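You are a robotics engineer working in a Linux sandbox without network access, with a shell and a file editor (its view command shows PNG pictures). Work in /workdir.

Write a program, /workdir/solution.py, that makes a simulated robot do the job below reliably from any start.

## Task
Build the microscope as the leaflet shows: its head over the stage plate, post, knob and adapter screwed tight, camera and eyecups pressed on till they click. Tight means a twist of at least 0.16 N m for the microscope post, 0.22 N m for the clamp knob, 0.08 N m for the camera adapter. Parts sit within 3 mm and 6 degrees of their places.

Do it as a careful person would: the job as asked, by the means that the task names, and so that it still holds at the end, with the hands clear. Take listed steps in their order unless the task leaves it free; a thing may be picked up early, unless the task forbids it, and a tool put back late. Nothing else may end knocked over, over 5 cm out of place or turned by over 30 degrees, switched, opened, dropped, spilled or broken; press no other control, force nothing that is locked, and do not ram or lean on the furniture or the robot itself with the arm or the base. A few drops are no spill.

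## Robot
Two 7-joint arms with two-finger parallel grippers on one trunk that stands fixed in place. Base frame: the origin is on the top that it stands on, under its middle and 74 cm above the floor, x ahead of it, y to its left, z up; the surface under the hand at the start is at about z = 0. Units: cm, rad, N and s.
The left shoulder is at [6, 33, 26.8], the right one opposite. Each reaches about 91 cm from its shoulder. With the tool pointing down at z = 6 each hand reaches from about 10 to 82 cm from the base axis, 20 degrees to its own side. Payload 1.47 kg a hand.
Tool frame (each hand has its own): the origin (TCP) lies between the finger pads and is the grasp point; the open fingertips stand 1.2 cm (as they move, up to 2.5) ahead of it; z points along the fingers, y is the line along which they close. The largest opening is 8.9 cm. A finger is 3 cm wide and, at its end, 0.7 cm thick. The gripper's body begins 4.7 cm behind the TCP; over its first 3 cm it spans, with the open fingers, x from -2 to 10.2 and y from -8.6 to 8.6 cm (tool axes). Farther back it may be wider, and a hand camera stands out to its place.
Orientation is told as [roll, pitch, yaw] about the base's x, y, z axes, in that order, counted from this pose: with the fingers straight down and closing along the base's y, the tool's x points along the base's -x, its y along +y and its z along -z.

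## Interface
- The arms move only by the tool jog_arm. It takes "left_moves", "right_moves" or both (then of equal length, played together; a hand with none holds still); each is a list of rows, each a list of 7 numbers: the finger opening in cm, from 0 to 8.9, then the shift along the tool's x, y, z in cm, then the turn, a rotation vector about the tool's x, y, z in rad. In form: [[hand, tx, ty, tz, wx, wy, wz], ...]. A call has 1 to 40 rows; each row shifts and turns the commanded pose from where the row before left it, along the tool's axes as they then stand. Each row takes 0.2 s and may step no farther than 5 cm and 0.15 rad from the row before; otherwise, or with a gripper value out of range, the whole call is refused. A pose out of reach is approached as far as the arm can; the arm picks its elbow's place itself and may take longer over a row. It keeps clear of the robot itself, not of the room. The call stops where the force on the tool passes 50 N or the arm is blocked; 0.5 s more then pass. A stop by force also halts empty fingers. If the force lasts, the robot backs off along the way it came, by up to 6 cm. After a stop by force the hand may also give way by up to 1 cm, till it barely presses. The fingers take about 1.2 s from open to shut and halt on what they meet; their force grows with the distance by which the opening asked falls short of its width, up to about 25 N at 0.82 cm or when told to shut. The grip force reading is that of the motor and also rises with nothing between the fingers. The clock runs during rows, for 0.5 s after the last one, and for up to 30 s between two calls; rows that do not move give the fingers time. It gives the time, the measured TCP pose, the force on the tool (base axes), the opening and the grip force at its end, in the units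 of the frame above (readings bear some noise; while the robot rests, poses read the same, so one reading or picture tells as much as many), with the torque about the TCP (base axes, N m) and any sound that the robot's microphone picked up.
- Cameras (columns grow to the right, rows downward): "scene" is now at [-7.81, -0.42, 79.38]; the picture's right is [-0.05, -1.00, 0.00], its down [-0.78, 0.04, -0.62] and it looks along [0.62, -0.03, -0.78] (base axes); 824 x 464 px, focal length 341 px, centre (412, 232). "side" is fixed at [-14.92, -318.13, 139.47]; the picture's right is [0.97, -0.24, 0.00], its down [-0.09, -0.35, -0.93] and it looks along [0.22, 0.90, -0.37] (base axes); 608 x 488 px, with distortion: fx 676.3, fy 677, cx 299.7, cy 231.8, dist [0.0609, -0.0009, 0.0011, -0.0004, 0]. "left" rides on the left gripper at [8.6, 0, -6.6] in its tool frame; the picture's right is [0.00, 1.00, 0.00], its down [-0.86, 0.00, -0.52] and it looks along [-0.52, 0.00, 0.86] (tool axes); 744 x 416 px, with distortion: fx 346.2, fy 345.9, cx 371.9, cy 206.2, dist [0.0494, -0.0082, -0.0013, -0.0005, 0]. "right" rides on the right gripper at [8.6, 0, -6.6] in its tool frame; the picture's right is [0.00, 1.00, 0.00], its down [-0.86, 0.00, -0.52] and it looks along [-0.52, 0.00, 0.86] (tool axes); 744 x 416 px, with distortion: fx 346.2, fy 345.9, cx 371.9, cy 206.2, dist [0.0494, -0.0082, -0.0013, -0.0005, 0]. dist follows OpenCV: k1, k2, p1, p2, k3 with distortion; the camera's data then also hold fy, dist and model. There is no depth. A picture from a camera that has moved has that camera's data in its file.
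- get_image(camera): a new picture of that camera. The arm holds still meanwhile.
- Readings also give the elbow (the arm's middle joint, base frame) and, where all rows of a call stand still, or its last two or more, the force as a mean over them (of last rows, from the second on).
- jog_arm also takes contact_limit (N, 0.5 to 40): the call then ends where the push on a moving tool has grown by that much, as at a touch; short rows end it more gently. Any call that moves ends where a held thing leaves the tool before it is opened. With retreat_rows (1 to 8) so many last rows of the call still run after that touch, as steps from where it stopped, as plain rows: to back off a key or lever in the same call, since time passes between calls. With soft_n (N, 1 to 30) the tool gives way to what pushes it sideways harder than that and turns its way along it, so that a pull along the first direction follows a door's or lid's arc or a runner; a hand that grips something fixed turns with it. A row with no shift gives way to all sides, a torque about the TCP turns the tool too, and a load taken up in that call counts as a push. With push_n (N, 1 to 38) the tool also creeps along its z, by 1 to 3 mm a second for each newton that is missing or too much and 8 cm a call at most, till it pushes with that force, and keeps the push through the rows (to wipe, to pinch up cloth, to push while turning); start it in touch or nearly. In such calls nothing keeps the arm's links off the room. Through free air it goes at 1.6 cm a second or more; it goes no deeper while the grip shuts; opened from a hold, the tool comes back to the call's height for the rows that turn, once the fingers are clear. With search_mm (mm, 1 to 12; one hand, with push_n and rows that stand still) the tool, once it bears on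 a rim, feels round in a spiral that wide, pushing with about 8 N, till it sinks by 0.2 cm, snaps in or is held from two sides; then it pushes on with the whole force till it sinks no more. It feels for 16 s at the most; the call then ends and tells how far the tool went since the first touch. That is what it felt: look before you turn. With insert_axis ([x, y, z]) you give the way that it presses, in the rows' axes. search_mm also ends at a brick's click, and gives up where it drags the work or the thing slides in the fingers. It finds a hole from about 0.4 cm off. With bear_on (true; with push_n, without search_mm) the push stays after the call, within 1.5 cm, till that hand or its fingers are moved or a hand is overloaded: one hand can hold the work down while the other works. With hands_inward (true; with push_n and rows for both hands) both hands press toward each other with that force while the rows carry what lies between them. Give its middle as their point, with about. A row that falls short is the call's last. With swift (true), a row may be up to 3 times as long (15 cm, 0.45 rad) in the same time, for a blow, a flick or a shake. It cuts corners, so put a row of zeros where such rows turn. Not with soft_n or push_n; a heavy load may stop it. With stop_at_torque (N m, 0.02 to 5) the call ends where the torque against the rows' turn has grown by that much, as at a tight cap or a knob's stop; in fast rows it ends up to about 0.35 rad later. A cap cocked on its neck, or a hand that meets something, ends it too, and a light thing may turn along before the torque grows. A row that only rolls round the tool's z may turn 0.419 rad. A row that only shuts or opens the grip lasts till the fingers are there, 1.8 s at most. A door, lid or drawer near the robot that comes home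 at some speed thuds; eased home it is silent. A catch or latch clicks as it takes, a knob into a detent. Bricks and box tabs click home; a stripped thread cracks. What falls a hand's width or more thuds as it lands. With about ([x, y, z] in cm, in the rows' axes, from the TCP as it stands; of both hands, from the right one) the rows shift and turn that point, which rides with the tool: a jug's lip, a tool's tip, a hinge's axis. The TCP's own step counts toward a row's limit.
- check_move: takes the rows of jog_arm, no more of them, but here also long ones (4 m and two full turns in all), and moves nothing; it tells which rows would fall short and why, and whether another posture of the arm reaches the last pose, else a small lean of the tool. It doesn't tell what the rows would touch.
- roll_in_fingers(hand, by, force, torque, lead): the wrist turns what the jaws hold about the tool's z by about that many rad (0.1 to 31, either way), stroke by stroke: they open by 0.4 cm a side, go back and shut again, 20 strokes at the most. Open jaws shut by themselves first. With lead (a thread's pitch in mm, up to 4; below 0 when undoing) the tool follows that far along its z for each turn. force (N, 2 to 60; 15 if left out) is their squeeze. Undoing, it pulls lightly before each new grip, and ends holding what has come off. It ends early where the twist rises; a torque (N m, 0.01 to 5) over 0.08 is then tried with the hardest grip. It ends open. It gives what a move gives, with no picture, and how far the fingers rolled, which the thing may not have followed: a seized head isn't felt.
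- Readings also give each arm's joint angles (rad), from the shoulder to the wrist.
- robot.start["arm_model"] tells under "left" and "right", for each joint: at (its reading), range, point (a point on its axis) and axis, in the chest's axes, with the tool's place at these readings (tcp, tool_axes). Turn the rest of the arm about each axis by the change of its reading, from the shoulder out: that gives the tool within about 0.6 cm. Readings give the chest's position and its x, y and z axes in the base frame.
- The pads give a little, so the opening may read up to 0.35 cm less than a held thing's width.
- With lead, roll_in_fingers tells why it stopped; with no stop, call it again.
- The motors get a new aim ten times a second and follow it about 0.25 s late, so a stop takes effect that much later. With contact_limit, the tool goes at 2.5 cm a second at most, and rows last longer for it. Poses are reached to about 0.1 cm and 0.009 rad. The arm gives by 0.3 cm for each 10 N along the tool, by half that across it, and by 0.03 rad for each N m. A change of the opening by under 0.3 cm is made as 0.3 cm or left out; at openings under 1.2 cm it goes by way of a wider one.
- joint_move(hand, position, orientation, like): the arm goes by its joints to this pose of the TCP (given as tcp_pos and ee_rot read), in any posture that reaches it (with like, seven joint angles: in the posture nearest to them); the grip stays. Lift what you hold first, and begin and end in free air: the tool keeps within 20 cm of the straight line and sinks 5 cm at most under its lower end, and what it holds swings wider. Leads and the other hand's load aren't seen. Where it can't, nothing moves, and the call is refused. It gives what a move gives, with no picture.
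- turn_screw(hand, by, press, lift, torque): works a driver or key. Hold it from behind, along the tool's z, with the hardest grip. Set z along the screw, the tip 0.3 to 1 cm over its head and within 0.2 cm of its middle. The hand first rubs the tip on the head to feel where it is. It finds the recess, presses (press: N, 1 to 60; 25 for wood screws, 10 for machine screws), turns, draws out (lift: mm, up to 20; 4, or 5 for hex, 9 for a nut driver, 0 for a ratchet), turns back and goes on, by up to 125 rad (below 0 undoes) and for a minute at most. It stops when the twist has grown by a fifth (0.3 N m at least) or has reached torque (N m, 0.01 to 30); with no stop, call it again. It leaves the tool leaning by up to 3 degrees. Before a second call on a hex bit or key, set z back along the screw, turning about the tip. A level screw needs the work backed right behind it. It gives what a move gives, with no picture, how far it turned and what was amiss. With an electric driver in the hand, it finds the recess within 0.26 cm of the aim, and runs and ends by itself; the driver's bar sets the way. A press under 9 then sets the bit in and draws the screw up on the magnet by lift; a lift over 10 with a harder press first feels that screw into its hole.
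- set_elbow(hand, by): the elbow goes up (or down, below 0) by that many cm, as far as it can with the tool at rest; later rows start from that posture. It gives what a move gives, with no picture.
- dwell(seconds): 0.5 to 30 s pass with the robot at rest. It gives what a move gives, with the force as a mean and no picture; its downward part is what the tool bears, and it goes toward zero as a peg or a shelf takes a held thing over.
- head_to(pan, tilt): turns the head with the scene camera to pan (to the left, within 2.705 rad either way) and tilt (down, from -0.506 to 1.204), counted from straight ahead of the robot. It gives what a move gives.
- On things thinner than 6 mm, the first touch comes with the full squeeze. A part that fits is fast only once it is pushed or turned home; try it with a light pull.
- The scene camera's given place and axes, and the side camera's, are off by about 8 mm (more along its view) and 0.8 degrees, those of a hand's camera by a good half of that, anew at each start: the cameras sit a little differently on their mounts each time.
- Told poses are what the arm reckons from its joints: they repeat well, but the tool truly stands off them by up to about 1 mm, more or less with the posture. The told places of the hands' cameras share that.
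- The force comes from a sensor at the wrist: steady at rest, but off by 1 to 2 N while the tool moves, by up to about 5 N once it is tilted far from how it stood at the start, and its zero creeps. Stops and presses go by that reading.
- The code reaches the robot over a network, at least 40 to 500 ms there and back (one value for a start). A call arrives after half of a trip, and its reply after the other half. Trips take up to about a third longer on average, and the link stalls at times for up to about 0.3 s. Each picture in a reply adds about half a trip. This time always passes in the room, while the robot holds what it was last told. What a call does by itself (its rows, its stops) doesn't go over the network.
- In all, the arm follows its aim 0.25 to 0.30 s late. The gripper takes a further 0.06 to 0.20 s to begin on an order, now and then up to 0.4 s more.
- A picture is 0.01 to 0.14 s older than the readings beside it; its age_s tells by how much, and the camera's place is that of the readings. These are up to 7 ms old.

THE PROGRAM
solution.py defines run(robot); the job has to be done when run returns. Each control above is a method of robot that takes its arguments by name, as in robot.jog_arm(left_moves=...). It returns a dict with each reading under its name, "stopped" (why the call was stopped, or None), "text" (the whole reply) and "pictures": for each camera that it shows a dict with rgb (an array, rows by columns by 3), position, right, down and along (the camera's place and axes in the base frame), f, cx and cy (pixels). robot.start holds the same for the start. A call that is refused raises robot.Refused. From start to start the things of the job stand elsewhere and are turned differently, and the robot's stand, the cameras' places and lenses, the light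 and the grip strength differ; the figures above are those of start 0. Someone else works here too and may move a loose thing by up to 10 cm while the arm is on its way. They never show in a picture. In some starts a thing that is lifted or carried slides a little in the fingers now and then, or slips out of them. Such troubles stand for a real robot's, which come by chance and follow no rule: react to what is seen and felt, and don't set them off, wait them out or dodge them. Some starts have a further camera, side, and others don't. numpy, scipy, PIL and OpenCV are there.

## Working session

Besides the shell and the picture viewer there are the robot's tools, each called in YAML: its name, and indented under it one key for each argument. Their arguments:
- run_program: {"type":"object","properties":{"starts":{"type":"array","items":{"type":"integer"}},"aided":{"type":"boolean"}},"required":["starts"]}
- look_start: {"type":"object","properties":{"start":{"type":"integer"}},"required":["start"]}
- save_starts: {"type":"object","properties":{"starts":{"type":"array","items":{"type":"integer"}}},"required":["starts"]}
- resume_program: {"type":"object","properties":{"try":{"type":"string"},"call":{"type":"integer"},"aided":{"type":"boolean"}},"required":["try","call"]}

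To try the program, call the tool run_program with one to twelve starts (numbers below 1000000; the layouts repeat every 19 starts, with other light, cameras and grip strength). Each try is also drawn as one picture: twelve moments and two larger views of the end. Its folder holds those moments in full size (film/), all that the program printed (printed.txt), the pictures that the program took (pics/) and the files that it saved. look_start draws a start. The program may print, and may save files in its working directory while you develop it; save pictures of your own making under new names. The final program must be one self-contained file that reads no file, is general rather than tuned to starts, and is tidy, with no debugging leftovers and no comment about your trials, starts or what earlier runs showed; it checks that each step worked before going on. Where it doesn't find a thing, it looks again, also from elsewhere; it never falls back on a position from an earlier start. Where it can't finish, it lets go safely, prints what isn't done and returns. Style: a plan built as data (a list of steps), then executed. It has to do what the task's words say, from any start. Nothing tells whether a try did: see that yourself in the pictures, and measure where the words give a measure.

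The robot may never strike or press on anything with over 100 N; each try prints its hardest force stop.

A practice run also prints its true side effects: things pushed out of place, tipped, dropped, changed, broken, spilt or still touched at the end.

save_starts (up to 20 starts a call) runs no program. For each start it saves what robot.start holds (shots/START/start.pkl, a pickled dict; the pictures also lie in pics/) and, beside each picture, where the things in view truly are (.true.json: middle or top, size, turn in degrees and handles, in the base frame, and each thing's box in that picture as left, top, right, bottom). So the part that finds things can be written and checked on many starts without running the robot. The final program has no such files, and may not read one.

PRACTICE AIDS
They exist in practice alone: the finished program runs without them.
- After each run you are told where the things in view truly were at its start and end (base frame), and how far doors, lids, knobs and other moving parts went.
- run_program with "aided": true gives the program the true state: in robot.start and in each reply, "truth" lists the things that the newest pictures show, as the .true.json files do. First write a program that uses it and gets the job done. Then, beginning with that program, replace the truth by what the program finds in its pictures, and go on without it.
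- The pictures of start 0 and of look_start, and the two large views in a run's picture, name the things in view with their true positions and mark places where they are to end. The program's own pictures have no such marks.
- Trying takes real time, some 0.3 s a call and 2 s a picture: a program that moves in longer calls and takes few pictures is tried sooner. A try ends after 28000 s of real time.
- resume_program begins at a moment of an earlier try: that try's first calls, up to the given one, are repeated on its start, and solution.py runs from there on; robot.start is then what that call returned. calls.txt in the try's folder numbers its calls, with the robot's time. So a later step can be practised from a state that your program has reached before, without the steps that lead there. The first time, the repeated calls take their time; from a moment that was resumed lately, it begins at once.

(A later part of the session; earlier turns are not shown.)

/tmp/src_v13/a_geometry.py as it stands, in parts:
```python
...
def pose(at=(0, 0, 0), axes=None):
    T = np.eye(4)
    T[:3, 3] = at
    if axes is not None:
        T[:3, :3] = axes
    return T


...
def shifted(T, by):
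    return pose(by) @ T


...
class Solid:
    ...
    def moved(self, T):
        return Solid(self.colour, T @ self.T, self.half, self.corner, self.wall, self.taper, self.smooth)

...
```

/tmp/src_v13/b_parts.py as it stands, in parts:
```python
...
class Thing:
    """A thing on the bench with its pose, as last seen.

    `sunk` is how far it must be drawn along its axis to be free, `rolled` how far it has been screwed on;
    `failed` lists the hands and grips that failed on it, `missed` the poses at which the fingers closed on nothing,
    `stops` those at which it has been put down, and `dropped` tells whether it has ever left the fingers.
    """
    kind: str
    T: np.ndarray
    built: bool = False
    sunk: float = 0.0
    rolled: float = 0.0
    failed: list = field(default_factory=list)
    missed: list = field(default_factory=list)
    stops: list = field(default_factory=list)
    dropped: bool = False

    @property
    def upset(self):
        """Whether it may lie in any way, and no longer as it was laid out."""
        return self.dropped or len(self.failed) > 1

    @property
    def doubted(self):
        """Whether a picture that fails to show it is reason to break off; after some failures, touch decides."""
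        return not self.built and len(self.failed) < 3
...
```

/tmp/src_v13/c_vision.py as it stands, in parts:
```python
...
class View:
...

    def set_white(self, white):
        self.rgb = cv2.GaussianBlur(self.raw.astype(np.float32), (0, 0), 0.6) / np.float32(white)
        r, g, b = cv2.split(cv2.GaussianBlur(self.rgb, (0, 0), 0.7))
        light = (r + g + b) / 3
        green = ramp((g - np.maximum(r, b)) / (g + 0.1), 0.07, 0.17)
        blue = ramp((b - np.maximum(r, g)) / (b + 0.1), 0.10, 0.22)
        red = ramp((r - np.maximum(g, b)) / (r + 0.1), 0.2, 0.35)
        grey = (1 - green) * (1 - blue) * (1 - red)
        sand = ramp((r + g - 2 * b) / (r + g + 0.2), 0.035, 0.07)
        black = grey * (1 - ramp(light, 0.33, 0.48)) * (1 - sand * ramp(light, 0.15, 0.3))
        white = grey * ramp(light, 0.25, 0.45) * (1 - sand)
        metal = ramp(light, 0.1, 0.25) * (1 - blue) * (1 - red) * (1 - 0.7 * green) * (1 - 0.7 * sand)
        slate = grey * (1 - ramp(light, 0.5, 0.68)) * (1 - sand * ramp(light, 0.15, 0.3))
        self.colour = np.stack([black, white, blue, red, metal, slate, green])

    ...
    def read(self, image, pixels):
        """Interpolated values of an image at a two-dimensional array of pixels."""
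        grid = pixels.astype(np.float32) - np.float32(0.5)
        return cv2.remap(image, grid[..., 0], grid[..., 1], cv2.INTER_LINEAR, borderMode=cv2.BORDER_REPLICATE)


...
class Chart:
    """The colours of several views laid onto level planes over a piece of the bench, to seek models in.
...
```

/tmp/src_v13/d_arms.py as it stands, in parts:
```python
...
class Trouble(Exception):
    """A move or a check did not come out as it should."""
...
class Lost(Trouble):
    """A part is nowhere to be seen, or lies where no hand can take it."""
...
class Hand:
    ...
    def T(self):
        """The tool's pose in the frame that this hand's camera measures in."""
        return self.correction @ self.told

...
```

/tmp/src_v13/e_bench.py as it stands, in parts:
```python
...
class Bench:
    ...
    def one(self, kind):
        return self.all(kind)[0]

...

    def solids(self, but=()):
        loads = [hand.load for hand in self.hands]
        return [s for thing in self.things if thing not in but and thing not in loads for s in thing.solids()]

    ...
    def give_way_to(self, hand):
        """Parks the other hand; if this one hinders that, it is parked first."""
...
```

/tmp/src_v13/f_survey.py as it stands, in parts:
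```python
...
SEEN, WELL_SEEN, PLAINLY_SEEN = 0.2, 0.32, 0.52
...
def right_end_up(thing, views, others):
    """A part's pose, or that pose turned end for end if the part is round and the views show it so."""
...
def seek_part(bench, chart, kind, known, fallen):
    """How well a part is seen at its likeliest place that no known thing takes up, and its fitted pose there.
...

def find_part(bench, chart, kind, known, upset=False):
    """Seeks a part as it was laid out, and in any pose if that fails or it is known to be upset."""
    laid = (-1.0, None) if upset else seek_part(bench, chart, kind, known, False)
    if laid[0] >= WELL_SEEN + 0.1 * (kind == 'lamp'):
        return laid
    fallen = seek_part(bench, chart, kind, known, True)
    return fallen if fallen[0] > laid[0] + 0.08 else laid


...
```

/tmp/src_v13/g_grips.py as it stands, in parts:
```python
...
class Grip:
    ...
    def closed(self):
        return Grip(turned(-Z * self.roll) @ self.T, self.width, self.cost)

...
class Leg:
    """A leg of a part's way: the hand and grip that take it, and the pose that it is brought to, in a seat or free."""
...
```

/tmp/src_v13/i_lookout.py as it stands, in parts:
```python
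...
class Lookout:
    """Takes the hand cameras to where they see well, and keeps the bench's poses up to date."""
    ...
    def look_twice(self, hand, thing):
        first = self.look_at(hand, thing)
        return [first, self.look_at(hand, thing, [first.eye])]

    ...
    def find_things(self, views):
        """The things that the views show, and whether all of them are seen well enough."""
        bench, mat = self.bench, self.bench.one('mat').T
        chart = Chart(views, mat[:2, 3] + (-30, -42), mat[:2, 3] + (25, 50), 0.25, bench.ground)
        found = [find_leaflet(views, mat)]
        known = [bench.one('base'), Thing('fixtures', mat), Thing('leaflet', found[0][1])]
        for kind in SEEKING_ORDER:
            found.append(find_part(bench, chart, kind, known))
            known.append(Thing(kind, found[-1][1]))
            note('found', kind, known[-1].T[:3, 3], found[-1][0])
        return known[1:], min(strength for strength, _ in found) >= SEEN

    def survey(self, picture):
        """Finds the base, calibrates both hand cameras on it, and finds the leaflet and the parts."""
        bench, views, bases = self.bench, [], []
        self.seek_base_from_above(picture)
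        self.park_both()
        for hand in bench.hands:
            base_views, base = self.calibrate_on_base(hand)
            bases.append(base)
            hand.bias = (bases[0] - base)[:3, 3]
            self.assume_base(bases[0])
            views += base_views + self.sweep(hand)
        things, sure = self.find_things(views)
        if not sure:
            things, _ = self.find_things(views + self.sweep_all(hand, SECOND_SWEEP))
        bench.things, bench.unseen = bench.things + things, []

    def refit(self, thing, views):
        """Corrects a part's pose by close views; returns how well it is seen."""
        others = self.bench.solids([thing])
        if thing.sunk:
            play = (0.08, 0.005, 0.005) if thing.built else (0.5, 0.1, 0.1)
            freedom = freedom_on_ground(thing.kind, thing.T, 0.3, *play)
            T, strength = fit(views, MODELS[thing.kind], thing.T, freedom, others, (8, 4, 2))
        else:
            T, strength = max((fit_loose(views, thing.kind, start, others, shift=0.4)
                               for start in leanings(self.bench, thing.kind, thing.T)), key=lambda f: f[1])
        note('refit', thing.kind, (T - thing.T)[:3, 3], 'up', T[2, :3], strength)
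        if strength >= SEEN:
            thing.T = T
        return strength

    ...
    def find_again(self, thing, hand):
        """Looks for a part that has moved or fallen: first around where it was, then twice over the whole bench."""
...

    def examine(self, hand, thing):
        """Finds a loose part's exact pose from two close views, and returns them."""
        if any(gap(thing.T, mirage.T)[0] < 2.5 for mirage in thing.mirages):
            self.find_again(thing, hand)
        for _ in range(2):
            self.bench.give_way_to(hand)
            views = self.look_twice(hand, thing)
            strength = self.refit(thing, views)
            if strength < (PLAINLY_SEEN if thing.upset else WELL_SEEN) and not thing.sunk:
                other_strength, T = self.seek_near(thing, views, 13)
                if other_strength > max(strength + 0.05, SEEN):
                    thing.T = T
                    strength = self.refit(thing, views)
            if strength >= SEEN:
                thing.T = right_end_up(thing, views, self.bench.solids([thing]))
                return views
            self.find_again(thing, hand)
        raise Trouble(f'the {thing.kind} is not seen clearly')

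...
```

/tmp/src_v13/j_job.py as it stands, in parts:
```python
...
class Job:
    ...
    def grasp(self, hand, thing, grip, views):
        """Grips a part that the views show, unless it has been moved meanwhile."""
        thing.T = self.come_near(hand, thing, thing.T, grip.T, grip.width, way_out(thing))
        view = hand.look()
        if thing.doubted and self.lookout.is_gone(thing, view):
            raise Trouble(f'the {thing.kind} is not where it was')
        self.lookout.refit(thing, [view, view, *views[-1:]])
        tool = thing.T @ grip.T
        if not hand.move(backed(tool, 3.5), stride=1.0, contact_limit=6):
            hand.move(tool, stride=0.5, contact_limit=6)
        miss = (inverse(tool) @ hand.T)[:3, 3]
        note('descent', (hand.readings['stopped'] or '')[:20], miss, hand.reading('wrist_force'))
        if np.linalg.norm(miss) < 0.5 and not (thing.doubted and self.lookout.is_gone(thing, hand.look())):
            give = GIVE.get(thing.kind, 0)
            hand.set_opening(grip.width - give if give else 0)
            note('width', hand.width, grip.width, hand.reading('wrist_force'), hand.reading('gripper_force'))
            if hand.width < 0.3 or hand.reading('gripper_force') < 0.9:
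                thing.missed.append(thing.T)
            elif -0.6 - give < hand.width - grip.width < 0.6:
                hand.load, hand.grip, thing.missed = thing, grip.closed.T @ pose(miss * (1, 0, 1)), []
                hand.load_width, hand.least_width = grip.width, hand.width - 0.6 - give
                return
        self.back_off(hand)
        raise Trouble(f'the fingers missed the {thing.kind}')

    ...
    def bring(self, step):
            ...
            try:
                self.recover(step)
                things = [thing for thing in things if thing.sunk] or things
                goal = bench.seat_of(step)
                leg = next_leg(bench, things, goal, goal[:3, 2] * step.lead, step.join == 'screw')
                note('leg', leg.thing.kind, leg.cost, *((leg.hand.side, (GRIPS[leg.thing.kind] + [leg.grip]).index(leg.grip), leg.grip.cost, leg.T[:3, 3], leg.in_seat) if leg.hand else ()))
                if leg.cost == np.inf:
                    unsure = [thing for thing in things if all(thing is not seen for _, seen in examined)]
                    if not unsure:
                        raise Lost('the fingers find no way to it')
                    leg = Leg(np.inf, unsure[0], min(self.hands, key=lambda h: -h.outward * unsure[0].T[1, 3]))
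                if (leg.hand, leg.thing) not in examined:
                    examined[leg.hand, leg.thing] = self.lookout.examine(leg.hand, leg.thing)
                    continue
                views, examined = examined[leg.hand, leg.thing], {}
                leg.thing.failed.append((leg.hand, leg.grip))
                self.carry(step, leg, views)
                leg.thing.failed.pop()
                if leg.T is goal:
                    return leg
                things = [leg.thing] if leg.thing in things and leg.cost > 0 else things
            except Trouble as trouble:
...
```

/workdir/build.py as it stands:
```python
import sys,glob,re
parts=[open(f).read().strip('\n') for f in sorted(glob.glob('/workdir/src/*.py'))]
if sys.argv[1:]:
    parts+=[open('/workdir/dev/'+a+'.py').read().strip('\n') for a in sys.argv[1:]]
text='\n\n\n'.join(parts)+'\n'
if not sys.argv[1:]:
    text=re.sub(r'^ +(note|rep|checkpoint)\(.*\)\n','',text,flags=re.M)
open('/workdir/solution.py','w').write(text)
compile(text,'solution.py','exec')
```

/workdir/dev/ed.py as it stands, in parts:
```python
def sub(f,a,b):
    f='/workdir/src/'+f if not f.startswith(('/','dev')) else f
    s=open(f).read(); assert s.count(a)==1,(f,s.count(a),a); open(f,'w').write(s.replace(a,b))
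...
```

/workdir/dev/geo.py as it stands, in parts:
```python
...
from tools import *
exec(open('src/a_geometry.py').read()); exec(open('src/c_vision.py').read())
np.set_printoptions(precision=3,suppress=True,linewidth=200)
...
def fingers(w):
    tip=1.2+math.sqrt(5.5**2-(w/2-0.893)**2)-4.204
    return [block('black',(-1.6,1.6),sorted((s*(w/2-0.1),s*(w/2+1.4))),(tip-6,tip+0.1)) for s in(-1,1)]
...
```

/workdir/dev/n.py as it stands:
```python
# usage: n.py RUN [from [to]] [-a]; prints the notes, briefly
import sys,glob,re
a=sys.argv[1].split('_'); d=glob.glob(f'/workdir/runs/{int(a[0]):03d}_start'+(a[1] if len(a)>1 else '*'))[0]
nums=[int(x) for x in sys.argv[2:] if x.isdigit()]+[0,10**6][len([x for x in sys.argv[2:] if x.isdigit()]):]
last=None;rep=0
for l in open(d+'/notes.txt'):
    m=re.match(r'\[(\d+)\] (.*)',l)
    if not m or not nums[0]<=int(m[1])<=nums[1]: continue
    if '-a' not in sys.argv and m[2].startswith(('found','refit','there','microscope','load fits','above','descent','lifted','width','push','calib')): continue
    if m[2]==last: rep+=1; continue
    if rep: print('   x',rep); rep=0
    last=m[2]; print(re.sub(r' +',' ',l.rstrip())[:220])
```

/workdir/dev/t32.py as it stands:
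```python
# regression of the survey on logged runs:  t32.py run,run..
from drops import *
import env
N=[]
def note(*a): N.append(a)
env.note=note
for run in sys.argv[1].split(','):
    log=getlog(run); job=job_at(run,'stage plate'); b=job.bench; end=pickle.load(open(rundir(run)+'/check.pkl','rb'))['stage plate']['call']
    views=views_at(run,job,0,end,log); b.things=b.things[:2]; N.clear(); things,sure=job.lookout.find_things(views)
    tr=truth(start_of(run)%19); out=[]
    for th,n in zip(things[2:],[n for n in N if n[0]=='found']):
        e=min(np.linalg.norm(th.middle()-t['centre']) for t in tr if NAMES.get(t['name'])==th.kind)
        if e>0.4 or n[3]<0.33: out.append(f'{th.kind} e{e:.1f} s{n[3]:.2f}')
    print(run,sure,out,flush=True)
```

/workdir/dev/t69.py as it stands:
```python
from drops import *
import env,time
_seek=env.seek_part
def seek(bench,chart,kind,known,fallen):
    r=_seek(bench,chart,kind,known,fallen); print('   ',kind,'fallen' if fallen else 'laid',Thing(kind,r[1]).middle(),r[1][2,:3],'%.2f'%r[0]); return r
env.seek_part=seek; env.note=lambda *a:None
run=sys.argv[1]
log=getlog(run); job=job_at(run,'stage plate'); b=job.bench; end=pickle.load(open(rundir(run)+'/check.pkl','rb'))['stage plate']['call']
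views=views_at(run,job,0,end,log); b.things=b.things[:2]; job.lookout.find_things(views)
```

```bash
cd /workdir && cat > /tmp/e1.py <<'EOF'
exec(open('/workdir/dev/ed.py').read())
# A
sub('c_vision.py','''    def set_white(self, white):
''','''    def shift(self, by):
        self.told, self.T, self.tool = (shifted(T, by) for T in (self.told, self.T, self.tool))
        self.eye, self.screens = self.T[:3, 3], [s.moved(pose(by)) for s in self.screens]

    def set_white(self, white):
''')
sub('i_lookout.py','''            hand.bias = (bases[0] - base)[:3, 3]
''','''            hand.bias = (bases[0] - base)[:3, 3]
            for view in base_views:
                view.shift(hand.bias)
''')
# B
sub('f_survey.py','''def find_part(bench, chart, kind, known, upset=False):
    """Seeks a part as it was laid out, and in any pose if that fails or it is known to be upset."""
    laid = (-1.0, None) if upset else seek_part(bench, chart, kind, known, False)
    if laid[0] >= WELL_SEEN + 0.1 * (kind == 'lamp'):
        return laid
''','''def find_part(bench, chart, kind, known, upset=False, enough=WELL_SEEN):
    """Seeks a part as it was laid out, and in any pose if it isn't seen well enough so or is known to be upset."""
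    laid = (-1.0, None) if upset else seek_part(bench, chart, kind, known, False)
    if laid[0] >= (WELL_SEEN + 0.1 if kind == 'lamp' else enough):
        return laid
''')
sub('i_lookout.py','''find_part(bench, chart, kind, known))
''','''find_part(bench, chart, kind, known, enough=SEEN))
''')
sub('i_lookout.py','''min(strength for strength, _ in found) >= SEEN
''','''min(strength for strength, _ in found) >= SEEN + 0.05
''')
# C
sub('b_parts.py','''    `stops` those at which it has been put down, and `dropped` tells whether it has ever left the fingers.
''','''    `stops` those at which it has been put down, and `dropped` tells whether it has ever left the fingers.
    It is `proven` once it has been held, or nothing on the bench looks more like it.
''')
sub('b_parts.py','''    dropped: bool = False
''','''    dropped: bool = False
    proven: bool = False
''')
sub('e_bench.py','''    def solids(self, but=()):
''','''    def hand_near(self, thing):
        return self.hands[thing.T[1, 3] < 0]

    def solids(self, but=()):
''')
sub('i_lookout.py','''    def examine(self, hand, thing):
''','''    def weigh_rival(self, hand, thing, strength):
        """Seeks a faintly seen part elsewhere too, and takes that for it which looks more like it from close by."""
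        bench, rival = self.bench, Thing(thing.kind, thing.T)
        bench.things.append(rival)
        thing.proven = True
        with suppress(Trouble):
            self.find_again(rival, hand)
            bench.give_way_to(bench.hand_near(rival))
            thing.proven = self.refit(rival, self.look_twice(bench.hand_near(rival), rival)) < strength + 0.08
        bench.things.remove(rival)
        if not thing.proven:
            thing.T, thing.failed, thing.missed = rival.T, [], []
            raise Trouble(f'the {thing.kind} lies elsewhere')

    def examine(self, hand, thing):
''')
sub('i_lookout.py','''            strength = self.refit(thing, views)
            if strength < (PLAINLY_SEEN if thing.upset else WELL_SEEN) and not thing.sunk:
''','''            strength, enough = self.refit(thing, views), PLAINLY_SEEN if thing.upset else WELL_SEEN
            if strength < enough and not thing.sunk:
''')
sub('i_lookout.py','''            if strength >= SEEN:
                thing.T = right_end_up(''','''            if SEEN <= strength < enough and not thing.proven:
                self.weigh_rival(hand, thing, strength)
            if strength >= SEEN:
                thing.T = right_end_up(''')
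sub('j_job.py','''                hand.load, hand.grip, thing.missed = thing, grip.closed.T @ pose(miss * (1, 0, 1)), []
                hand.load_width, hand.least_width = grip.width, hand.width - 0.6 - give
''','''                hand.load, hand.grip = thing, grip.closed.T @ pose(miss * (1, 0, 1))
                hand.load_width, hand.least_width = grip.width, hand.width - 0.6 - give
                thing.missed, thing.proven = [], True
''')
sub('j_job.py','''                    if not unsure:
                        raise Lost('the fingers find no way to it')
                    leg = Leg(np.inf, unsure[0], min(self.hands, key=lambda h: -h.outward * unsure[0].T[1, 3]))
''','''                    if not unsure:
                        for thing in things:
                            thing.failed.append((None, None))
                        raise Lost('the fingers find no way to it')
                    leg = Leg(np.inf, unsure[0], bench.hand_near(unsure[0]))
''')
EOF
python3 /tmp/e1.py && cat dev/drops.py && cat dev/rec.py && cat dev/sab.py && cat dev/fold.py
```

```text
from env import *
def views_at(run,job,lo,hi,log):
    out=[]
    for n in range(lo+1,hi+1):
        if log[n][0]=='get_image' and log[n][1]['camera']!='scene':
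            class R:
                Refused=Replay.Refused
                def get_image(s,camera): return log[n][2]
            h=job.hands[log[n][1]['camera']=='right']; h.robot=R(); out.append(h.look())
    return out
def drops(runs):
    for run in runs:
        ck=pickle.load(open(rundir(run)+'/check.pkl','rb')); log=getlog(run)
        for name,st in ck.items():
            if 'truth' in st and st['truth']['centre'][2]>-1 and 'near' in st:
                yield run,name,st,log
def load_drop(run,name,st,log):
    job=job_at(run,name); th=job.bench.things[st['index']]
    far=views_at(run,job,st['call'],st['far'],log); near=views_at(run,job,st['far'],st['near'],log)
    c=min((t for t in log[st['near']][2]['truth'] if t['name']==st['truth']['name']),key=lambda t:np.linalg.norm(np.subtract(t['centre'],st['truth']['centre'])),default=st['truth'])
    return job,th,far,near,c
def crop(v,c,r,size=200):
    p=v.project(np.array(c,float)); k=r*v.focal[0]/np.linalg.norm(c-v.eye)
    M=np.array([[size/2/k,0,size/2-p[0]*size/2/k],[0,size/2/k,size/2-p[1]*size/2/k]])
    return cv2.warpAffine((255*(v.raw/255.)**0.6).astype(np.uint8),M,(size,size),flags=cv2.INTER_CUBIC),M
if __name__=='__main__':
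    ims=[]
    for run,name,st,log in drops(sys.argv[1].split(',')):
        if len(sys.argv)>2 and f'{run[-2:]}.{name[4:]}' not in sys.argv[2].split(','): continue
        job,th,far,near,c=load_drop(run,name,st,log)
        for v in near:
            im=crop(v,np.array(c['centre']),2.5+0.5*max(c['size']))[0]; cv2.putText(im,f'{run[-2:]}.{name[4:]}',(2,12),0,0.45,(255,255,0),1); ims.append(im)
    ims+=[ims[0]*0]*(-len(ims)%6)
    Image.fromarray(np.vstack([np.hstack(ims[i:i+6]) for i in range(0,len(ims),6)])).save('pics/m1.png')
import pickle as _pickle, time as _time, traceback as _tb
_REC=[None]; _CHECK={}; _NOTES=[]
np.set_printoptions(precision=2,suppress=True,linewidth=200)
def _fmt(a):
    if isinstance(a,(float,np.floating)): return '%.2f'%a
    return str(a).replace('\n',' / ')
def note(*a):
    _NOTES.append('[%d] '%(len(_REC[0].log)-1)+' '.join(_fmt(x) for x in a))
def rep(tag,hand,goal):
    note(tag,(hand.readings['stopped'] or '')[30:130],(inverse(goal)@hand.T@inverse(hand.grip))[:3,3],hand.reading('wrist_force'),hand.width,hand.sounds)
def checkpoint(job,name):
    ix={id(t):i for i,t in enumerate(job.bench.things)}
    _CHECK[name]=dict(call=len(_REC[0].log)-1,things=[(t.kind,t.T.copy(),t.built,t.sunk,t.rolled) for t in job.bench.things],built={k:ix[id(t)] for k,t in job.bench.built.items()},
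        hands=[dict(bias=h.bias,mount=h.mount,white=h.white,correction=h.correction,opening=h.opening,loose_opening=h.loose_opening,least_width=h.least_width,load_width=h.load_width,grip=h.grip,load=ix.get(id(h.load))) for h in job.hands],readings={k:v for k,v in job.hands[0].readings.items() if k!='pictures'})
    note('==',name,'t',job.hands[0].readings['t'])
def restore(robot,state,start):
    class R:
        def __getattr__(s,n): return getattr(robot,n)
    r=R(); r.start=start; job=Job(r); job.hands[0].readings.update(state['readings']); b=job.bench
    b.things=[Thing(*t) for t in state['things']]; b.built={k:b.things[i] for k,i in state['built'].items()}; b.set_room(pose(b.one('mat').T[:3,3]))
    for h,d in zip(job.hands,state['hands']):
        h.__dict__.update(d); h.load=None if d['load'] is None else b.things[d['load']]
    return job
class Recorder:
    """dev only: logs every call for offline replay"""
    def __init__(s, robot):
        s._r=robot; s.start=robot.start; s.Refused=robot.Refused; s.log=[('start',{},s._strip(robot.start))]
    def _strip(s,rep):
        rep=dict(rep)
        if rep.get('pictures'): rep['pictures']={c:{k:v for k,v in p.items() if k!='rgb'} for c,p in rep['pictures'].items()}
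        return rep
    def __getattr__(s,name):
        f=getattr(s._r,name)
        def call(**k):
            try: rep=f(**k)
            except s._r.Refused as e:
                s.log.append((name,k,str(e))); raise
            s.log.append((name,k,s._strip(rep)))
            if rep.get('heard'): note('HEARD',rep['heard'])
            if rep.get('stopped') and not any(w in rep['stopped'] for w in ('as was asked','torque asked','it sank')): note('STOP',name,rep['stopped'][:200])
            return rep
        return call
_run=run
def run(robot):
    r=_REC[0]=Recorder(robot)
    try: _run(r)
    except Exception: note(_tb.format_exc()[-500:]); print(_tb.format_exc()[-100:])
    finally:
        _pickle.dump(r.log,open('log.pkl','wb')); _pickle.dump(_CHECK,open('check.pkl','wb')); open('notes.txt','w').write('\n'.join(_NOTES)+'\n'); print('cpu %.0f'%_time.process_time())
# dev only: lets a carried part fall now and then, to practise the recovery
_SAB=dict(rng=None,due=None,done=set())
def _fall(hand):
    note('SABOTAGE',hand.load.kind,(hand.T@inverse(hand.grip))[:3,3]); was=hand.opening
    for o in (min(8.9,hand.load_width+1.6),)*2+(was,):
        hand.call('jog_arm',**{hand.side+'_moves':[[o,0,0,0,0,0,0]]})
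    hand.check_load()
_lift=Job.lift; _swing=Hand.swing_to
def _sab_lift(s,hand):
    rng=_SAB['rng']=_SAB['rng'] or np.random.default_rng(int(abs(hand.T[0,3])*1000))
    ok=_lift(s,hand); _SAB['due']=None
    if ok and id(hand.load) not in _SAB['done'] and rng.random()<0.5:
        _SAB['done'].add(id(hand.load))
        if rng.random()<0.35: _fall(hand)
        else: _SAB['due']=rng.uniform(0.1,0.8)
    return ok
def _sab_swing(s,joints,splits=3):
    if s.load and _SAB['due']:
        share,_SAB['due']=_SAB['due'],None; _swing(s,s.joints+share*(joints-s.joints)); _fall(s)
    _swing(s,joints,splits)
Job.lift=_sab_lift; Hand.swing_to=_sab_swing
_taking=taking_costs
def taking_costs(bench,thing,but=(),spare=False):
    c=_taking(bench,thing,but,spare)
    if thing.kind=='stage plate' and thing.T[0,3]<30: c[:,1]=np.inf
    return c
PLAN=PLAN[:1]
```

```bash
cd /workdir && cd dev && time python3 t69.py 51_163; ls ../runs/*/check.pkl | tail -30
```

```text
    head laid [ 45.48 -25.34   6.66] [0.01 0.   1.  ] 0.56
    focus arm laid [ 45.97 -13.46   3.78] [-0. -0.  1.] 0.48
    sleeve laid [ 57.69 -11.16   5.85] [0.   0.01 1.  ] 0.43
    post laid [51.22 15.16  2.36] [-1.  0.  0.] 0.45
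    camera laid [49.98 35.61  2.29] [-0.   -0.22  0.98] 0.51
    knob laid [61.26 34.65  1.43] [-0.   -0.28  0.96] 0.62
    stage plate laid [32.45 24.32  0.38] [ 0.06 -0.    1.  ] 0.63
    eyepiece laid [47.92 21.51  3.18] [ 0.   -0.01  1.  ] 0.32
    eyepiece laid [41.49 21.58  3.23] [0.01 0.01 1.  ] 0.26
    adapter laid [67.14 11.97  2.22] [-0.34  0.01  0.94] 0.36
    lamp laid [ 66.3  -12.14   0.92] [0.07 0.99 0.09] 0.52
    lamp laid [ 67.3  -16.3    1.54] [0.36 0.93 0.05] 0.40
    lamp fallen [ 67.36 -16.26   1.82] [0.58 0.81 0.02] 0.45
    eyecup laid [60.65 20.05  1.46] [0.02 0.04 1.  ] 0.39
    eyecup laid [54.75 21.54  1.42] [0.1  0.05 0.99] 0.30
../runs/039_start118/check.pkl
../runs/039_start119/check.pkl
../runs/039_start120/check.pkl
../runs/039_start121/check.pkl
../runs/039_start128/check.pkl
../runs/039_start137/check.pkl
../runs/040_start121/check.pkl
../runs/041_start121/check.pkl
../runs/042_start137/check.pkl
../runs/043_start130/check.pkl
../runs/043_start131/check.pkl
../runs/043_start132/check.pkl
../runs/043_start133/check.pkl
../runs/043_start134/check.pkl
../runs/043_start135/check.pkl
../runs/044_start135/check.pkl
../runs/044_start136/check.pkl
../runs/044_start138/check.pkl
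../runs/044_start139/check.pkl
../runs/044_start140/check.pkl
../runs/044_start141/check.pkl
../runs/045_start135/check.pkl
../runs/049_start148/check.pkl
../runs/050_start148/check.pkl
../runs/051_start148/check.pkl
../runs/051_start155/check.pkl
../runs/051_start161/check.pkl
../runs/051_start162/check.pkl
../runs/051_start163/check.pkl
../runs/051_start168/check.pkl
real	0m33.063s
user	0m32.001s
sys	0m0.643s
```

```bash
cd /workdir && cat > dev/phantom.py <<'EOF'
# dev only: some parts are taken for their best look-alike elsewhere
_find_things=Lookout.find_things
def _phantom_things(s,views):
    things,sure=_find_things(s,views); bench=s.bench; mat=bench.one('mat').T
    chart=Chart(views,mat[:2,3]+(-30,-42),mat[:2,3]+(25,50),0.25,bench.ground)
    known=[bench.one('base'),*things]; new=[]
    for kind in ('adapter','eyecup','knob'):
        st,T=seek_part(bench,chart,kind,known,True); th=[t for t in things if t.kind==kind][-1]
        note('PHANTOM',kind,th.T[:3,3],'->',T[:3,3],st); new.append((th,T))
    for th,T in new: th.T=T
    return things,True
Lookout.find_things=_phantom_things
EOF
python3 build.py phantom rec && cd dev && time python3 t32.py 51_148,51_155,51_161,51_162,51_168,44_138,44_139,43_130
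```

```text
51_148 True []
51_155 True []
51_161 False ['eyepiece e0.1 s0.31', 'eyepiece e0.2 s0.24', 'eyecup e0.2 s0.33']
51_162 True []
51_168 True []
44_138 False ['sleeve e0.3 s0.30', 'eyepiece e0.2 s0.28', 'eyepiece e0.1 s0.24']
44_139 True []
43_130 True ['eyepiece e0.1 s0.33']
real	2m29.906s
user	2m26.459s
sys	0m1.417s
```

run_program:
  starts: [163,161,138]
  aided: true

```text
start 163: the program ran to its end; ended at 1047 s after 393 calls; force stops 0; side effects: none; picture: runs/052_start163/film.png
truly, at the start (base frame, cm): stage plate middle [32.5, 24.2, 0.4], turned -92.0 degrees; spot lamp middle [66.2, -12.0, 1.3], turned -138.0 degrees; spot lamp middle [67.5, -16.1, 1.4], turned -159.0 degrees; spacer sleeve middle [57.8, -11.1, 6.2], turned -18.0 degrees; focus arm middle [45.9, -13.5, 3.7], turned 90.0 degrees; microscope head middle [45.5, -25.4, 6.6], turned 174.0 degrees; eyepiece middle [41.5, 21.5, 3.2], turned 90.0 degrees; eyepiece middle [48.0, 21.5, 3.2], turned 90.0 degrees; microscope post middle [51.3, 15.2, 2.4], turned 90.0 degrees; clamp knob middle [61.3, 34.7, 1.5], turned 13.0 degrees; eyecup middle [54.7, 21.5, 1.5], turned 90.0 degrees; eyecup middle [60.5, 20.1, 1.5], turned -88.0 degrees; camera adapter middle [66.9, 12.1, 2.4], turned -60.0 degrees; microscope camera middle [50.0, 35.6, 2.3], turned -63.0 degrees; microscope leaflet middle [19.9, -3.5, 13.3], turned 79.0 degrees; microscope base middle [51.5, 2.0, 2.2], turned 90.0 degrees
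truly, at the end (base frame, cm): stage plate middle [52.1, 2.0, 2.7], turned -128.0 degrees; spot lamp middle [52.1, -2.9, 6.1], turned 90.0 degrees; spot lamp middle [52.1, 7.0, 6.1], turned -90.0 degrees; spacer sleeve middle [43.6, 2.0, 7.8], turned 30.0 degrees; focus arm middle [48.5, 2.1, 16.3], turned 91.0 degrees; microscope head middle [54.2, 2.1, 17.0], turned 90.0 degrees; eyepiece middle [41.5, 21.5, 3.2], turned 90.0 degrees; eyepiece middle [48.0, 21.5, 3.2], turned 90.0 degrees; microscope post middle [43.7, 2.0, 11.4], turned -122.0 degrees; clamp knob middle [43.7, 2.0, 20.2], turned -141.0 degrees; eyecup middle [54.7, 21.5, 1.5], turned 90.0 degrees; eyecup middle [60.5, 20.1, 1.5], turned -88.0 degrees; camera adapter middle [66.8, 12.0, 2.5], turned -59.0 degrees; microscope camera middle [50.1, 35.3, 2.3], turned -71.0 degrees
Not done: camera adapter, camera, left eyepiece, right eyepiece, head straight, left eyecup, right eyecup, head straight at the end.
   ~~~~~~~~~~^^^^^^^^^^^^^^^^^^^
TypeError: list indices must be integers or slices, not numpy.bool

cpu 141

start 161: the program ran to its end; ended at 1166 s after 494 calls; force stops 0; side effects: none; picture: runs/052_start161/film.png
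truly, at the start (base frame, cm): stage plate middle [33.1, 35.9, 0.8], turned -29.0 degrees; spot lamp middle [62.3, -3.3, 1.2], turned 87.0 degrees; spot lamp middle [62.2, -24.5, 1.3], turned -37.0 degrees; spacer sleeve middle [56.3, -15.8, 6.2], turned 87.0 degrees; focus arm middle [40.9, -13.5, 3.7], turned 90.0 degrees; microscope head middle [40.2, -24.2, 6.6], turned 90.0 degrees; eyepiece middle [36.5, 21.5, 3.2], turned 90.0 degrees; eyepiece middle [42.7, 20.2, 3.2], turned -42.0 degrees; microscope post middle [46.2, 15.2, 2.4], turned 90.0 degrees; clamp knob middle [64.9, 7.5, 1.0], turned 138.0 degrees; eyecup middle [49.7, 21.5, 1.5], turned 90.0 degrees; eyecup middle [56.5, 21.5, 1.5], turned 90.0 degrees; camera adapter middle [54.6, 40.2, 1.9], turned 163.0 degrees; microscope camera middle [37.3, 26.9, 2.6], turned 17.0 degrees; microscope leaflet middle [19.6, -5.6, 13.3], turned 89.0 degrees; microscope base middle [46.5, 2.0, 2.2], turned 90.0 degrees
truly, at the end (base frame, cm): stage plate middle [47.1, 2.0, 2.7], turned -154.0 degrees; spot lamp middle [47.1, 6.9, 6.1], turned -90.0 degrees; spot lamp middle [47.1, -3.0, 6.1], turned 90.0 degrees; spacer sleeve middle [38.6, 1.9, 7.8], turned 99.0 degrees; focus arm middle [43.5, 2.0, 16.3], turned 90.0 degrees; microscope head middle [49.2, 1.8, 17.0], turned 88.0 degrees; eyepiece middle [36.5, 21.5, 3.2], turned 90.0 degrees; eyepiece middle [42.7, 20.2, 3.2], turned -42.0 degrees; microscope post middle [38.7, 2.0, 11.4], turned 78.0 degrees; clamp knob middle [38.7, 2.0, 20.2], turned 98.0 degrees; eyecup middle [49.7, 21.5, 1.5], turned 90.0 degrees; eyecup middle [56.5, 21.5, 1.5], turned 90.0 degrees; camera adapter middle [54.6, 40.2, 1.9], turned 163.0 degrees; microscope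 camera middle [37.3, 26.9, 2.6], turned 17.0 degrees
Not done: camera adapter, camera, left eyepiece, right eyepiece, head straight, left eyecup, right eyecup, head straight at the end.
   ~~~~~~~~~~^^^^^^^^^^^^^^^^^^^
TypeError: list indices must be integers or slices, not numpy.bool

cpu 198

start 138: the program ran to its end; ended at 786 s after 370 calls; force stops 0; side effects: none; picture: runs/052_start138/film.png
truly, at the start (base frame, cm): stage plate middle [39.9, 20.4, 1.1], turned -103.0 degrees; spot lamp middle [62.9, -23.4, 1.5], turned 15.0 degrees; spot lamp middle [67.0, -29.9, 1.2], turned 105.0 degrees; spacer sleeve middle [57.8, -22.1, 6.2], turned -29.0 degrees; focus arm middle [45.9, -23.5, 3.7], turned 90.0 degrees; microscope head middle [39.1, -37.5, 6.6], turned -87.0 degrees; eyepiece middle [39.7, 12.3, 3.2], turned 140.0 degrees; eyepiece middle [48.0, 11.5, 3.2], turned 90.0 degrees; microscope post middle [51.3, 5.1, 2.4], turned 90.0 degrees; clamp knob middle [51.5, 31.1, 1.0], turned -125.0 degrees; eyecup middle [54.7, 11.5, 1.5], turned 90.0 degrees; eyecup middle [61.5, 11.5, 1.5], turned 90.0 degrees; camera adapter middle [68.8, -7.0, 1.9], turned 100.0 degrees; microscope camera middle [60.1, 25.0, 2.4], turned -21.0 degrees; microscope base middle [51.5, -8.0, 2.2], turned 90.0 degrees; microscope leaflet middle [23.2, 0.3, 13.3], turned 89.0 degrees
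truly, at the end (base frame, cm): stage plate middle [52.0, -8.0, 2.7], turned 135.0 degrees; spot lamp middle [52.1, -3.0, 6.1], turned -90.0 degrees; spot lamp middle [52.1, -12.9, 6.1], turned 90.0 degrees; spacer sleeve middle [43.7, -7.9, 7.8], turned 16.0 degrees; focus arm middle [48.6, -8.0, 16.3], turned 90.0 degrees; microscope head middle [39.1, -37.5, 6.6], turned -87.0 degrees; eyepiece middle [39.7, 12.3, 3.2], turned 140.0 degrees; eyepiece middle [48.0, 11.5, 3.2], turned 90.0 degrees; microscope post middle [43.7, -8.0, 11.4], turned 87.0 degrees; clamp knob middle [51.5, 31.1, 1.0], turned -125.0 degrees; eyecup middle [54.7, 11.5, 1.5], turned 90.0 degrees; eyecup middle [61.5, 11.5, 1.5], turned 90.0 degrees; camera adapter middle [68.8, -7.0, 1.9], turned 100.0 degrees; microscope camera middle [59.7, 24.6, 2.7], turned -29.0 degrees
Setback with the stage plate: the fingers missed the stage plate.
Setback with the post: the fingers missed the post.
Not done: clamp knob, focus arm over the stage, head, camera adapter, camera, left eyepiece, right eyepiece, head straight, left eyecup, right eyecup, head straight at the end.
   ~~~~~~~~~~^^^^^^^^^^^^^^^^^^^
TypeError: list indices must be integers or slices, not numpy.bool

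cpu 140
```

```bash
cd /workdir && cat > /tmp/e2.py <<'EOF'
exec(open('/workdir/dev/ed.py').read())
sub('e_bench.py','''self.hands[thing.T[1, 3] < 0]''','''self.hands[0 if thing.T[1, 3] > 0 else 1]''')
EOF
python3 /tmp/e2.py; for s in 163 161 138; do echo == $s; grep -h PHANTOM runs/052_start$s/notes.txt; grep -n "== \|TROUBLE" runs/052_start$s/notes.txt | tail -4; grep -B8 "Traceback\|in weigh_rival\|hand_near" runs/052_start$s/notes.txt | cut -c1-170 | tail -12; done
```

```text
== 163
[45] PHANTOM adapter [66.31 12.12  0.54] -> [ 22.85 -23.67   3.12] 0.35
[45] PHANTOM eyecup [54.75 21.52  0.79] -> [ 24.5  -18.98   1.75] 0.19
[45] PHANTOM knob [61.24 34.38  0.56] -> [61.12 34.22  0.65] 0.54
232:[352] == focus arm over the stage t 956.90
234:[352] == head t 956.90
249:[374] == head hover t 997.40
263:[390] == camera adapter t 1040.00
[380] press  [0.01 0.01 2.56] [ 1.1 -0.4 -5.8] 5.79 
[381] press  [ 0.   -0.01  2.17] [ 1.1 -1.8 -5.9] 5.79 
[382] search  [-0.04 -0.03  0.01] [3.8 0.4 3.3] 5.79 
[383] eased  [-0.04 -0.03  0.03] [ 6.2  2.2 -5.3] 5.79 
[390] microscope [[ 0.04  0.02 -0.12 -0.01 -0.04 -0.21] /  [-0.03 -0.01 -0.02 -0.15  0.31  0.79]] 0.50
[390] seated head [ 0.03 -0.12  0.04] [-0.7  -0.22 -0.81] 0.50
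[390] == camera adapter t 1040.00
[390] leg adapter inf
[393]     ~~~~~~~~~~~~~~~~~~~~~~~~~~~~~~~~~~~~~~~~~~~~~~~~~~~~~~~~~~~~~^^^^^^ /   File "solution.py", line 2457, in install /     leg = self.bring(step) /   File "solutio
== 161
[44] PHANTOM adapter [54.81 39.97  0.05] -> [70.41  3.69  3.04] 0.10
[44] PHANTOM eyecup [49.95 21.47  0.64] -> [ 28.19 -20.74   1.72] 0.25
[44] PHANTOM knob [65.12  7.19 -0.06] -> [63.48  5.93  1.76] 0.05
237:[378] == focus arm over the stage t 938.30
256:[414] == head t 1011.00
270:[435] == head hover t 1041.50
284:[450] == camera adapter t 1079.40
[450] seated head [-0.   -0.02 -0.01] [ 0.41 -0.18 -2.48] 0.51
[450] == camera adapter t 1079.40
[450] leg adapter 16.21 left 7 7.00 [51.69 30.34  2.8 ] False
[457] refit adapter [ 0.26  0.4  -0.08] up [-0.84  0.18 -0.51] 0.07
[457] seek adapter [[ 0.96 -0.01 -0.27] /  [69.22 -6.84  2.37]] 0.25
[457] refit adapter [0.01 0.01 0.04] up [-0.53 -0.8  -0.27] 0.25
[466] seek adapter [[  1.    -0.01   0.05] /  [ 67.93 -10.16   1.51]] 0.20
[492] seek adapter [[-0.    0.01  1.  ] /  [54.82 40.01  0.08]] 0.55
[494] ~~~~~~~~~~~~~^^^^^^^^^^^^^^^^^^^^^ /   File "solution.py", line 2021, in examine /     self.weigh_rival(hand, thing, strength) /     ~~~~~~~~~~~~~~~~^^^^^^^^^^^^^^^
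== 138
[45] PHANTOM adapter [68.68 -7.07  0.12] -> [75.23 -0.53  3.18] 0.19
[45] PHANTOM eyecup [54.68 11.64  0.61] -> [40.12 17.77  2.49] 0.21
[45] PHANTOM knob [51.63 31.1   0.26] -> [25.9  12.69  1.78] 0.00
204:[321] == sleeve hover t 695.90
213:[331] == focus arm t 714.50
227:[357] == focus arm hover t 761.50
236:[367] == clamp knob t 777.60
[358] sight [ 0.03 -0.    0.01] 0.64
[358] sight [ 0.03 -0.    0.01] 0.00
[359] above  [0.01 0.   7.46] [ 0.   0.1 -4.2] 7.41 
[361] press  [0.05 0.03 0.17] [0.  1.3 3. ] 7.41 
[367] microscope [[ 0.07  0.04  0.03 -0.06 -0.31 -0.59]] 0.55
[367] seated focus arm [-0.1  -0.09  0.02] [-0.6   0.57  0.8 ] 0.46
[367] == clamp knob t 777.60
[367] leg knob inf
[370]     ~~~~~~~~~~~~~~~~~~~~~~~~~~~~~~~~~~~~~~~~~~~~~~~~~~~~~~~~~~~~~^^^^^^ /   File "solution.py", line 2457, in install /     leg = self.bring(step) /   File "solutio
```

```bash
cd /workdir && cat dev/resume.py | cut -c1-250; python3 dev/n.py 52_138 | cut -c1-170 | head -90
```

```text
# usage: python3 dev/resume.py RUN CHECKPOINT [main file]; builds a solution.py that goes on from that checkpoint
from env import *
import base64,subprocess,zlib
run,name=sys.argv[1:3]; d=rundir(run)
state=pickle.load(open(d+'/check.pkl','rb'))[name]
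start=pickle.load(open(d+'/log.pkl','rb'))[0][2]
if os.path.exists(d+'/origin.pkl'): start,offset=pickle.load(open(d+'/origin.pkl','rb'))
else: offset=0
log=pickle.load(open(d+'/log.pkl','rb'))
refused=sum(isinstance(r,str) for n,a,r in log[:state['call']+1])
call=state['call']+offset
blob=base64.b64encode(zlib.compress(pickle.dumps((state,{k:v for k,v in start.items() if k!='pictures'},call)))).decode()
body=open('dev/'+sys.argv[3]+'.py').read() if len(sys.argv)>3 else '''def go(job,name):
    for step in PLAN:
        if PLAN.index(step)>=[s.name for s in PLAN].index(name.replace(' hover','')):
            checkpoint(job,step.name); (job.install if isinstance(step,Step) else job.straighten)(step)
    job.finish()
'''
open('dev/main_resume.py','w').write(f'''import base64,zlib,pickle
{body}
def run(robot):
    state,start,call=pickle.loads(zlib.decompress(base64.b64decode({blob!r})))
    pickle.dump((start,call),open('origin.pkl','wb'))
    go(restore(robot,state,start),{name!r})
''')
subprocess.run(['python3','build.py','main_resume','rec'])
print(os.path.basename(d),'call',call,'refused before',refused,'t',state['readings']['t'])
[45] PHANTOM adapter [68.68 -7.07 0.12] -> [75.23 -0.53 3.18] 0.19
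[45] PHANTOM eyecup [54.68 11.64 0.61] -> [40.12 17.77 2.49] 0.21
[45] PHANTOM knob [51.63 31.1 0.26] -> [25.9 12.69 1.78] 0.00
[45] == stage plate t 76.20
[45] leg stage plate 3.01 left 0 0.00 [52.03 -8.02 2.3 ] True
[53] leg stage plate 2.49 left 0 0.00 [52.03 -8.02 2.3 ] True
[60] TROUBLE the fingers missed the stage plate None ['', '']
[60] leg stage plate 3.51 left 0 0.00 [52.03 -8.02 2.3 ] True
[65] seek stage plate [[-0.02 -0.02 1. ] / [43.47 15.97 0.78]] 0.44
[65] leg stage plate 5.05 left 0 0.00 [52.03 -8.02 2.3 ] True
[73] load stage plate [0.06 0.01 0.08] [ 0. -0.01 0. ] sight 0.00 0.30
[77] load stage plate [0.02 0. 0.02] [ 0. -0. 0.] sight 0.05 0.62
[78] == stage plate hover t 160.20
[79] load stage plate [ 0. -0. 0.] [ 0. -0. 0.] sight 0.03 0.52
[79] sight [-0.05 -0.01 0.03] 0.60
   x 1
[82] press [-0.03 0.02 0.03] [-2. 2.2 4.3] 5.75
[83] rub [ 0.05 -0.07 0.06] [1.5 0.7 2.1] 5.75
[89] seated stage plate [-0.05 0.02 -0.03] [ 0.08 -0.15 0. ] 0.60
[89] == left lamp t 181.00
[89] leg lamp 11.42 right 70 4.00 [52.12 -1.61 2.36] True
[98] leg lamp 11.17 right 70 4.00 [52.12 -1.61 2.36] True
[109] load lamp [-0.01 -0.07 -0.02] [-0.03 -0.01 0. ] sight -0.20 0.53
[114] load lamp [-0.01 0.04 -0.02] [ 0.01 0.01 -0. ] sight -0.18 0.45
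[115] == left lamp hover t 240.60
[116] load lamp [0.01 0. 0.01] [ 0. -0. 0.] sight -0.18 0.46
[116] sight [-0.06 0.04 -0.03] 0.33
[116] sight [-0.06 0.05 -0.05] 0.32
[119] press [ 0.04 -0.06 0.77] [-0.1 0.3 -1. ] 3.40
[120] press [ 0.05 -0.05 0.31] [-0.5 0.2 -1. ] 3.40
[122] leg lamp 1.16 right 0 1.00 [52.12 -1.61 2.36] True
[129] leg lamp 1.17 right 0 1.00 [52.12 -1.61 2.36] True
[139] load lamp [ 0. 0.04 -0. ] [ 0.01 -0.02 -0. ] sight -0.20 0.43
[141] load lamp [0.01 0.05 0.01] [ 0.04 -0.03 -0.04] sight -0.22 0.58
[142] == left lamp hover t 281.40
[143] load lamp [ 0. 0. -0.] [ 0. -0. 0.] sight -0.24 0.49
[143] sight [ 0.01 -0.03 -0.07] 0.41
[143] sight [ 0.01 -0.02 -0.08] 0.38
[146] press [-0.03 0.01 1.32] [-2. -0.9 3.6] 1.77
[147] search it sank and bears again, or is held from two sides; the commanded pose is now the measured one [0.06 0.16 0.04] [0.1 0. 0.6] 1.77
[148] eased [0.07 0.16 0.04] [-0.4 0.4 0.6] 1.77
[155] seated left lamp [-0.06 -0.02 0.02] [-0. 3.15 0.24] 0.58
[155] == right lamp t 301.80
[155] leg lamp 9.34 right 36 2.00 [46.64 19.45 1.31] False
[160] leg lamp 9.11 right 36 2.00 [46.64 19.45 1.31] False
[169] load lamp [ 0.08 -0.03 0.12] [ 0. -0.01 0. ] sight 0.07 0.54
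[173] load lamp [-0.01 -0.01 -0.01] [-0. 0. 0.] sight 0.06 0.50
[176] put down [0.06 0.03 0.26] [-0.5 0.5 0.6]
[178] leg lamp 2.75 left 6 0.00 [ 52. -14.42 2.32] True
[187] leg lamp 2.86 left 6 0.00 [ 52. -14.42 2.32] True
[197] load lamp [-0.05 0.02 -0.06] [-0. 0. 0.01] sight -0.20 0.39
[202] load lamp [-0.02 0. -0.02] [-0. 0. 0.] sight -0.25 0.44
[203] == right lamp hover t 389.50
[204] load lamp [ 0. -0.01 -0. ] [-0. 0. 0.] sight -0.25 0.45
[204] sight [ 0.07 -0.01 0.09] 0.50
[204] sight [-0.04 -0.03 0.12] 0.61
[207] press [-0.06 0.04 -0.04] [-0.4 1.6 2.8] 1.19
[216] seated right lamp [0.01 0.13 0.1 ] [ 0.67 3.14 -1.78] 0.61
[216] == post t 410.80
[216] leg post 5.06 left 8 1.00 [41.53 28.16 0.01] False
[220] leg post 5.05 right 5 0.00 [ 58.32 -45.63 0.01] False
[228] leg post 5.20 right 5 0.00 [ 58.32 -45.63 0.01] False
[236] TROUBLE the fingers missed the post None ['', '']
[236] leg post 5.32 right 6 0.00 [ 52.49 -35.03 0.71] False
[241] leg post 4.61 left 6 0.00 [41.53 28.16 0.01] False
[248] leg post 5.07 left 8 1.00 [41.53 28.16 0.01] False
[259] load post [ 0.1 -0.01 0.13] [-0. -0. 0.] sight 0.08 0.53
[263] load post [-0.12 0.02 -0.16] [-0. -0. 0.] sight -0.11 0.50
[266] put down [-0.04 -0.12 0.09] [-0.4 -0.6 -0.7]
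[268] leg post 0.02 left 0 0.00 [43.74 -7.89 2.3 ] True
   x 1
[283] load post [0.01 0. 0.02] [ 0. -0.01 0. ] sight 0.04 0.32
[287] load post [-0. 0.01 -0. ] [0. 0. 0.] sight 0.02 0.49
[288] == post hover t 561.70
[289] load post [-0. 0.01 -0. ] [ 0. -0. 0.] sight 0.01 0.48
[289] sight [-0.17 -0.14 -0.01] 0.67
[289] sight [-0.18 -0.15 -0.02] 0.75
[292] press [-0.16 -0.14 0.6 ] [-1.5 2.6 5.2] 2.48
[293] roll 31 18.33 None
[294] roll 31 18.68 the twist at the wrist rose to the torque asked for
[301] seated post [-0.08 -0.02 -0. ] [-0.42 0.33 -0. ] 0.51
[301] == sleeve t 664.50
[301] leg sleeve 0.99 right 2 0.65 [43.66 -7.97 2.33] True
   x 1
[317] load sleeve [-0.02 0.01 -0.03] [-0. 0. 0.] sight 0.04 0.55
[320] load sleeve [-0.03 -0.01 -0.04] [-0. 0.01 0. ] sight 0.07 0.78
[321] == sleeve hover t 695.90
[322] load sleeve [-0. -0. -0.] [-0. 0. 0.] sight 0.07 0.75
[322] sight [-0.03 -0.04 -0.02] 0.55
[322] sight [-0.04 -0.03 -0.03] 0.57
```

```bash
cd /workdir && python3 build.py phantom rec
```

```text
(no output)
```

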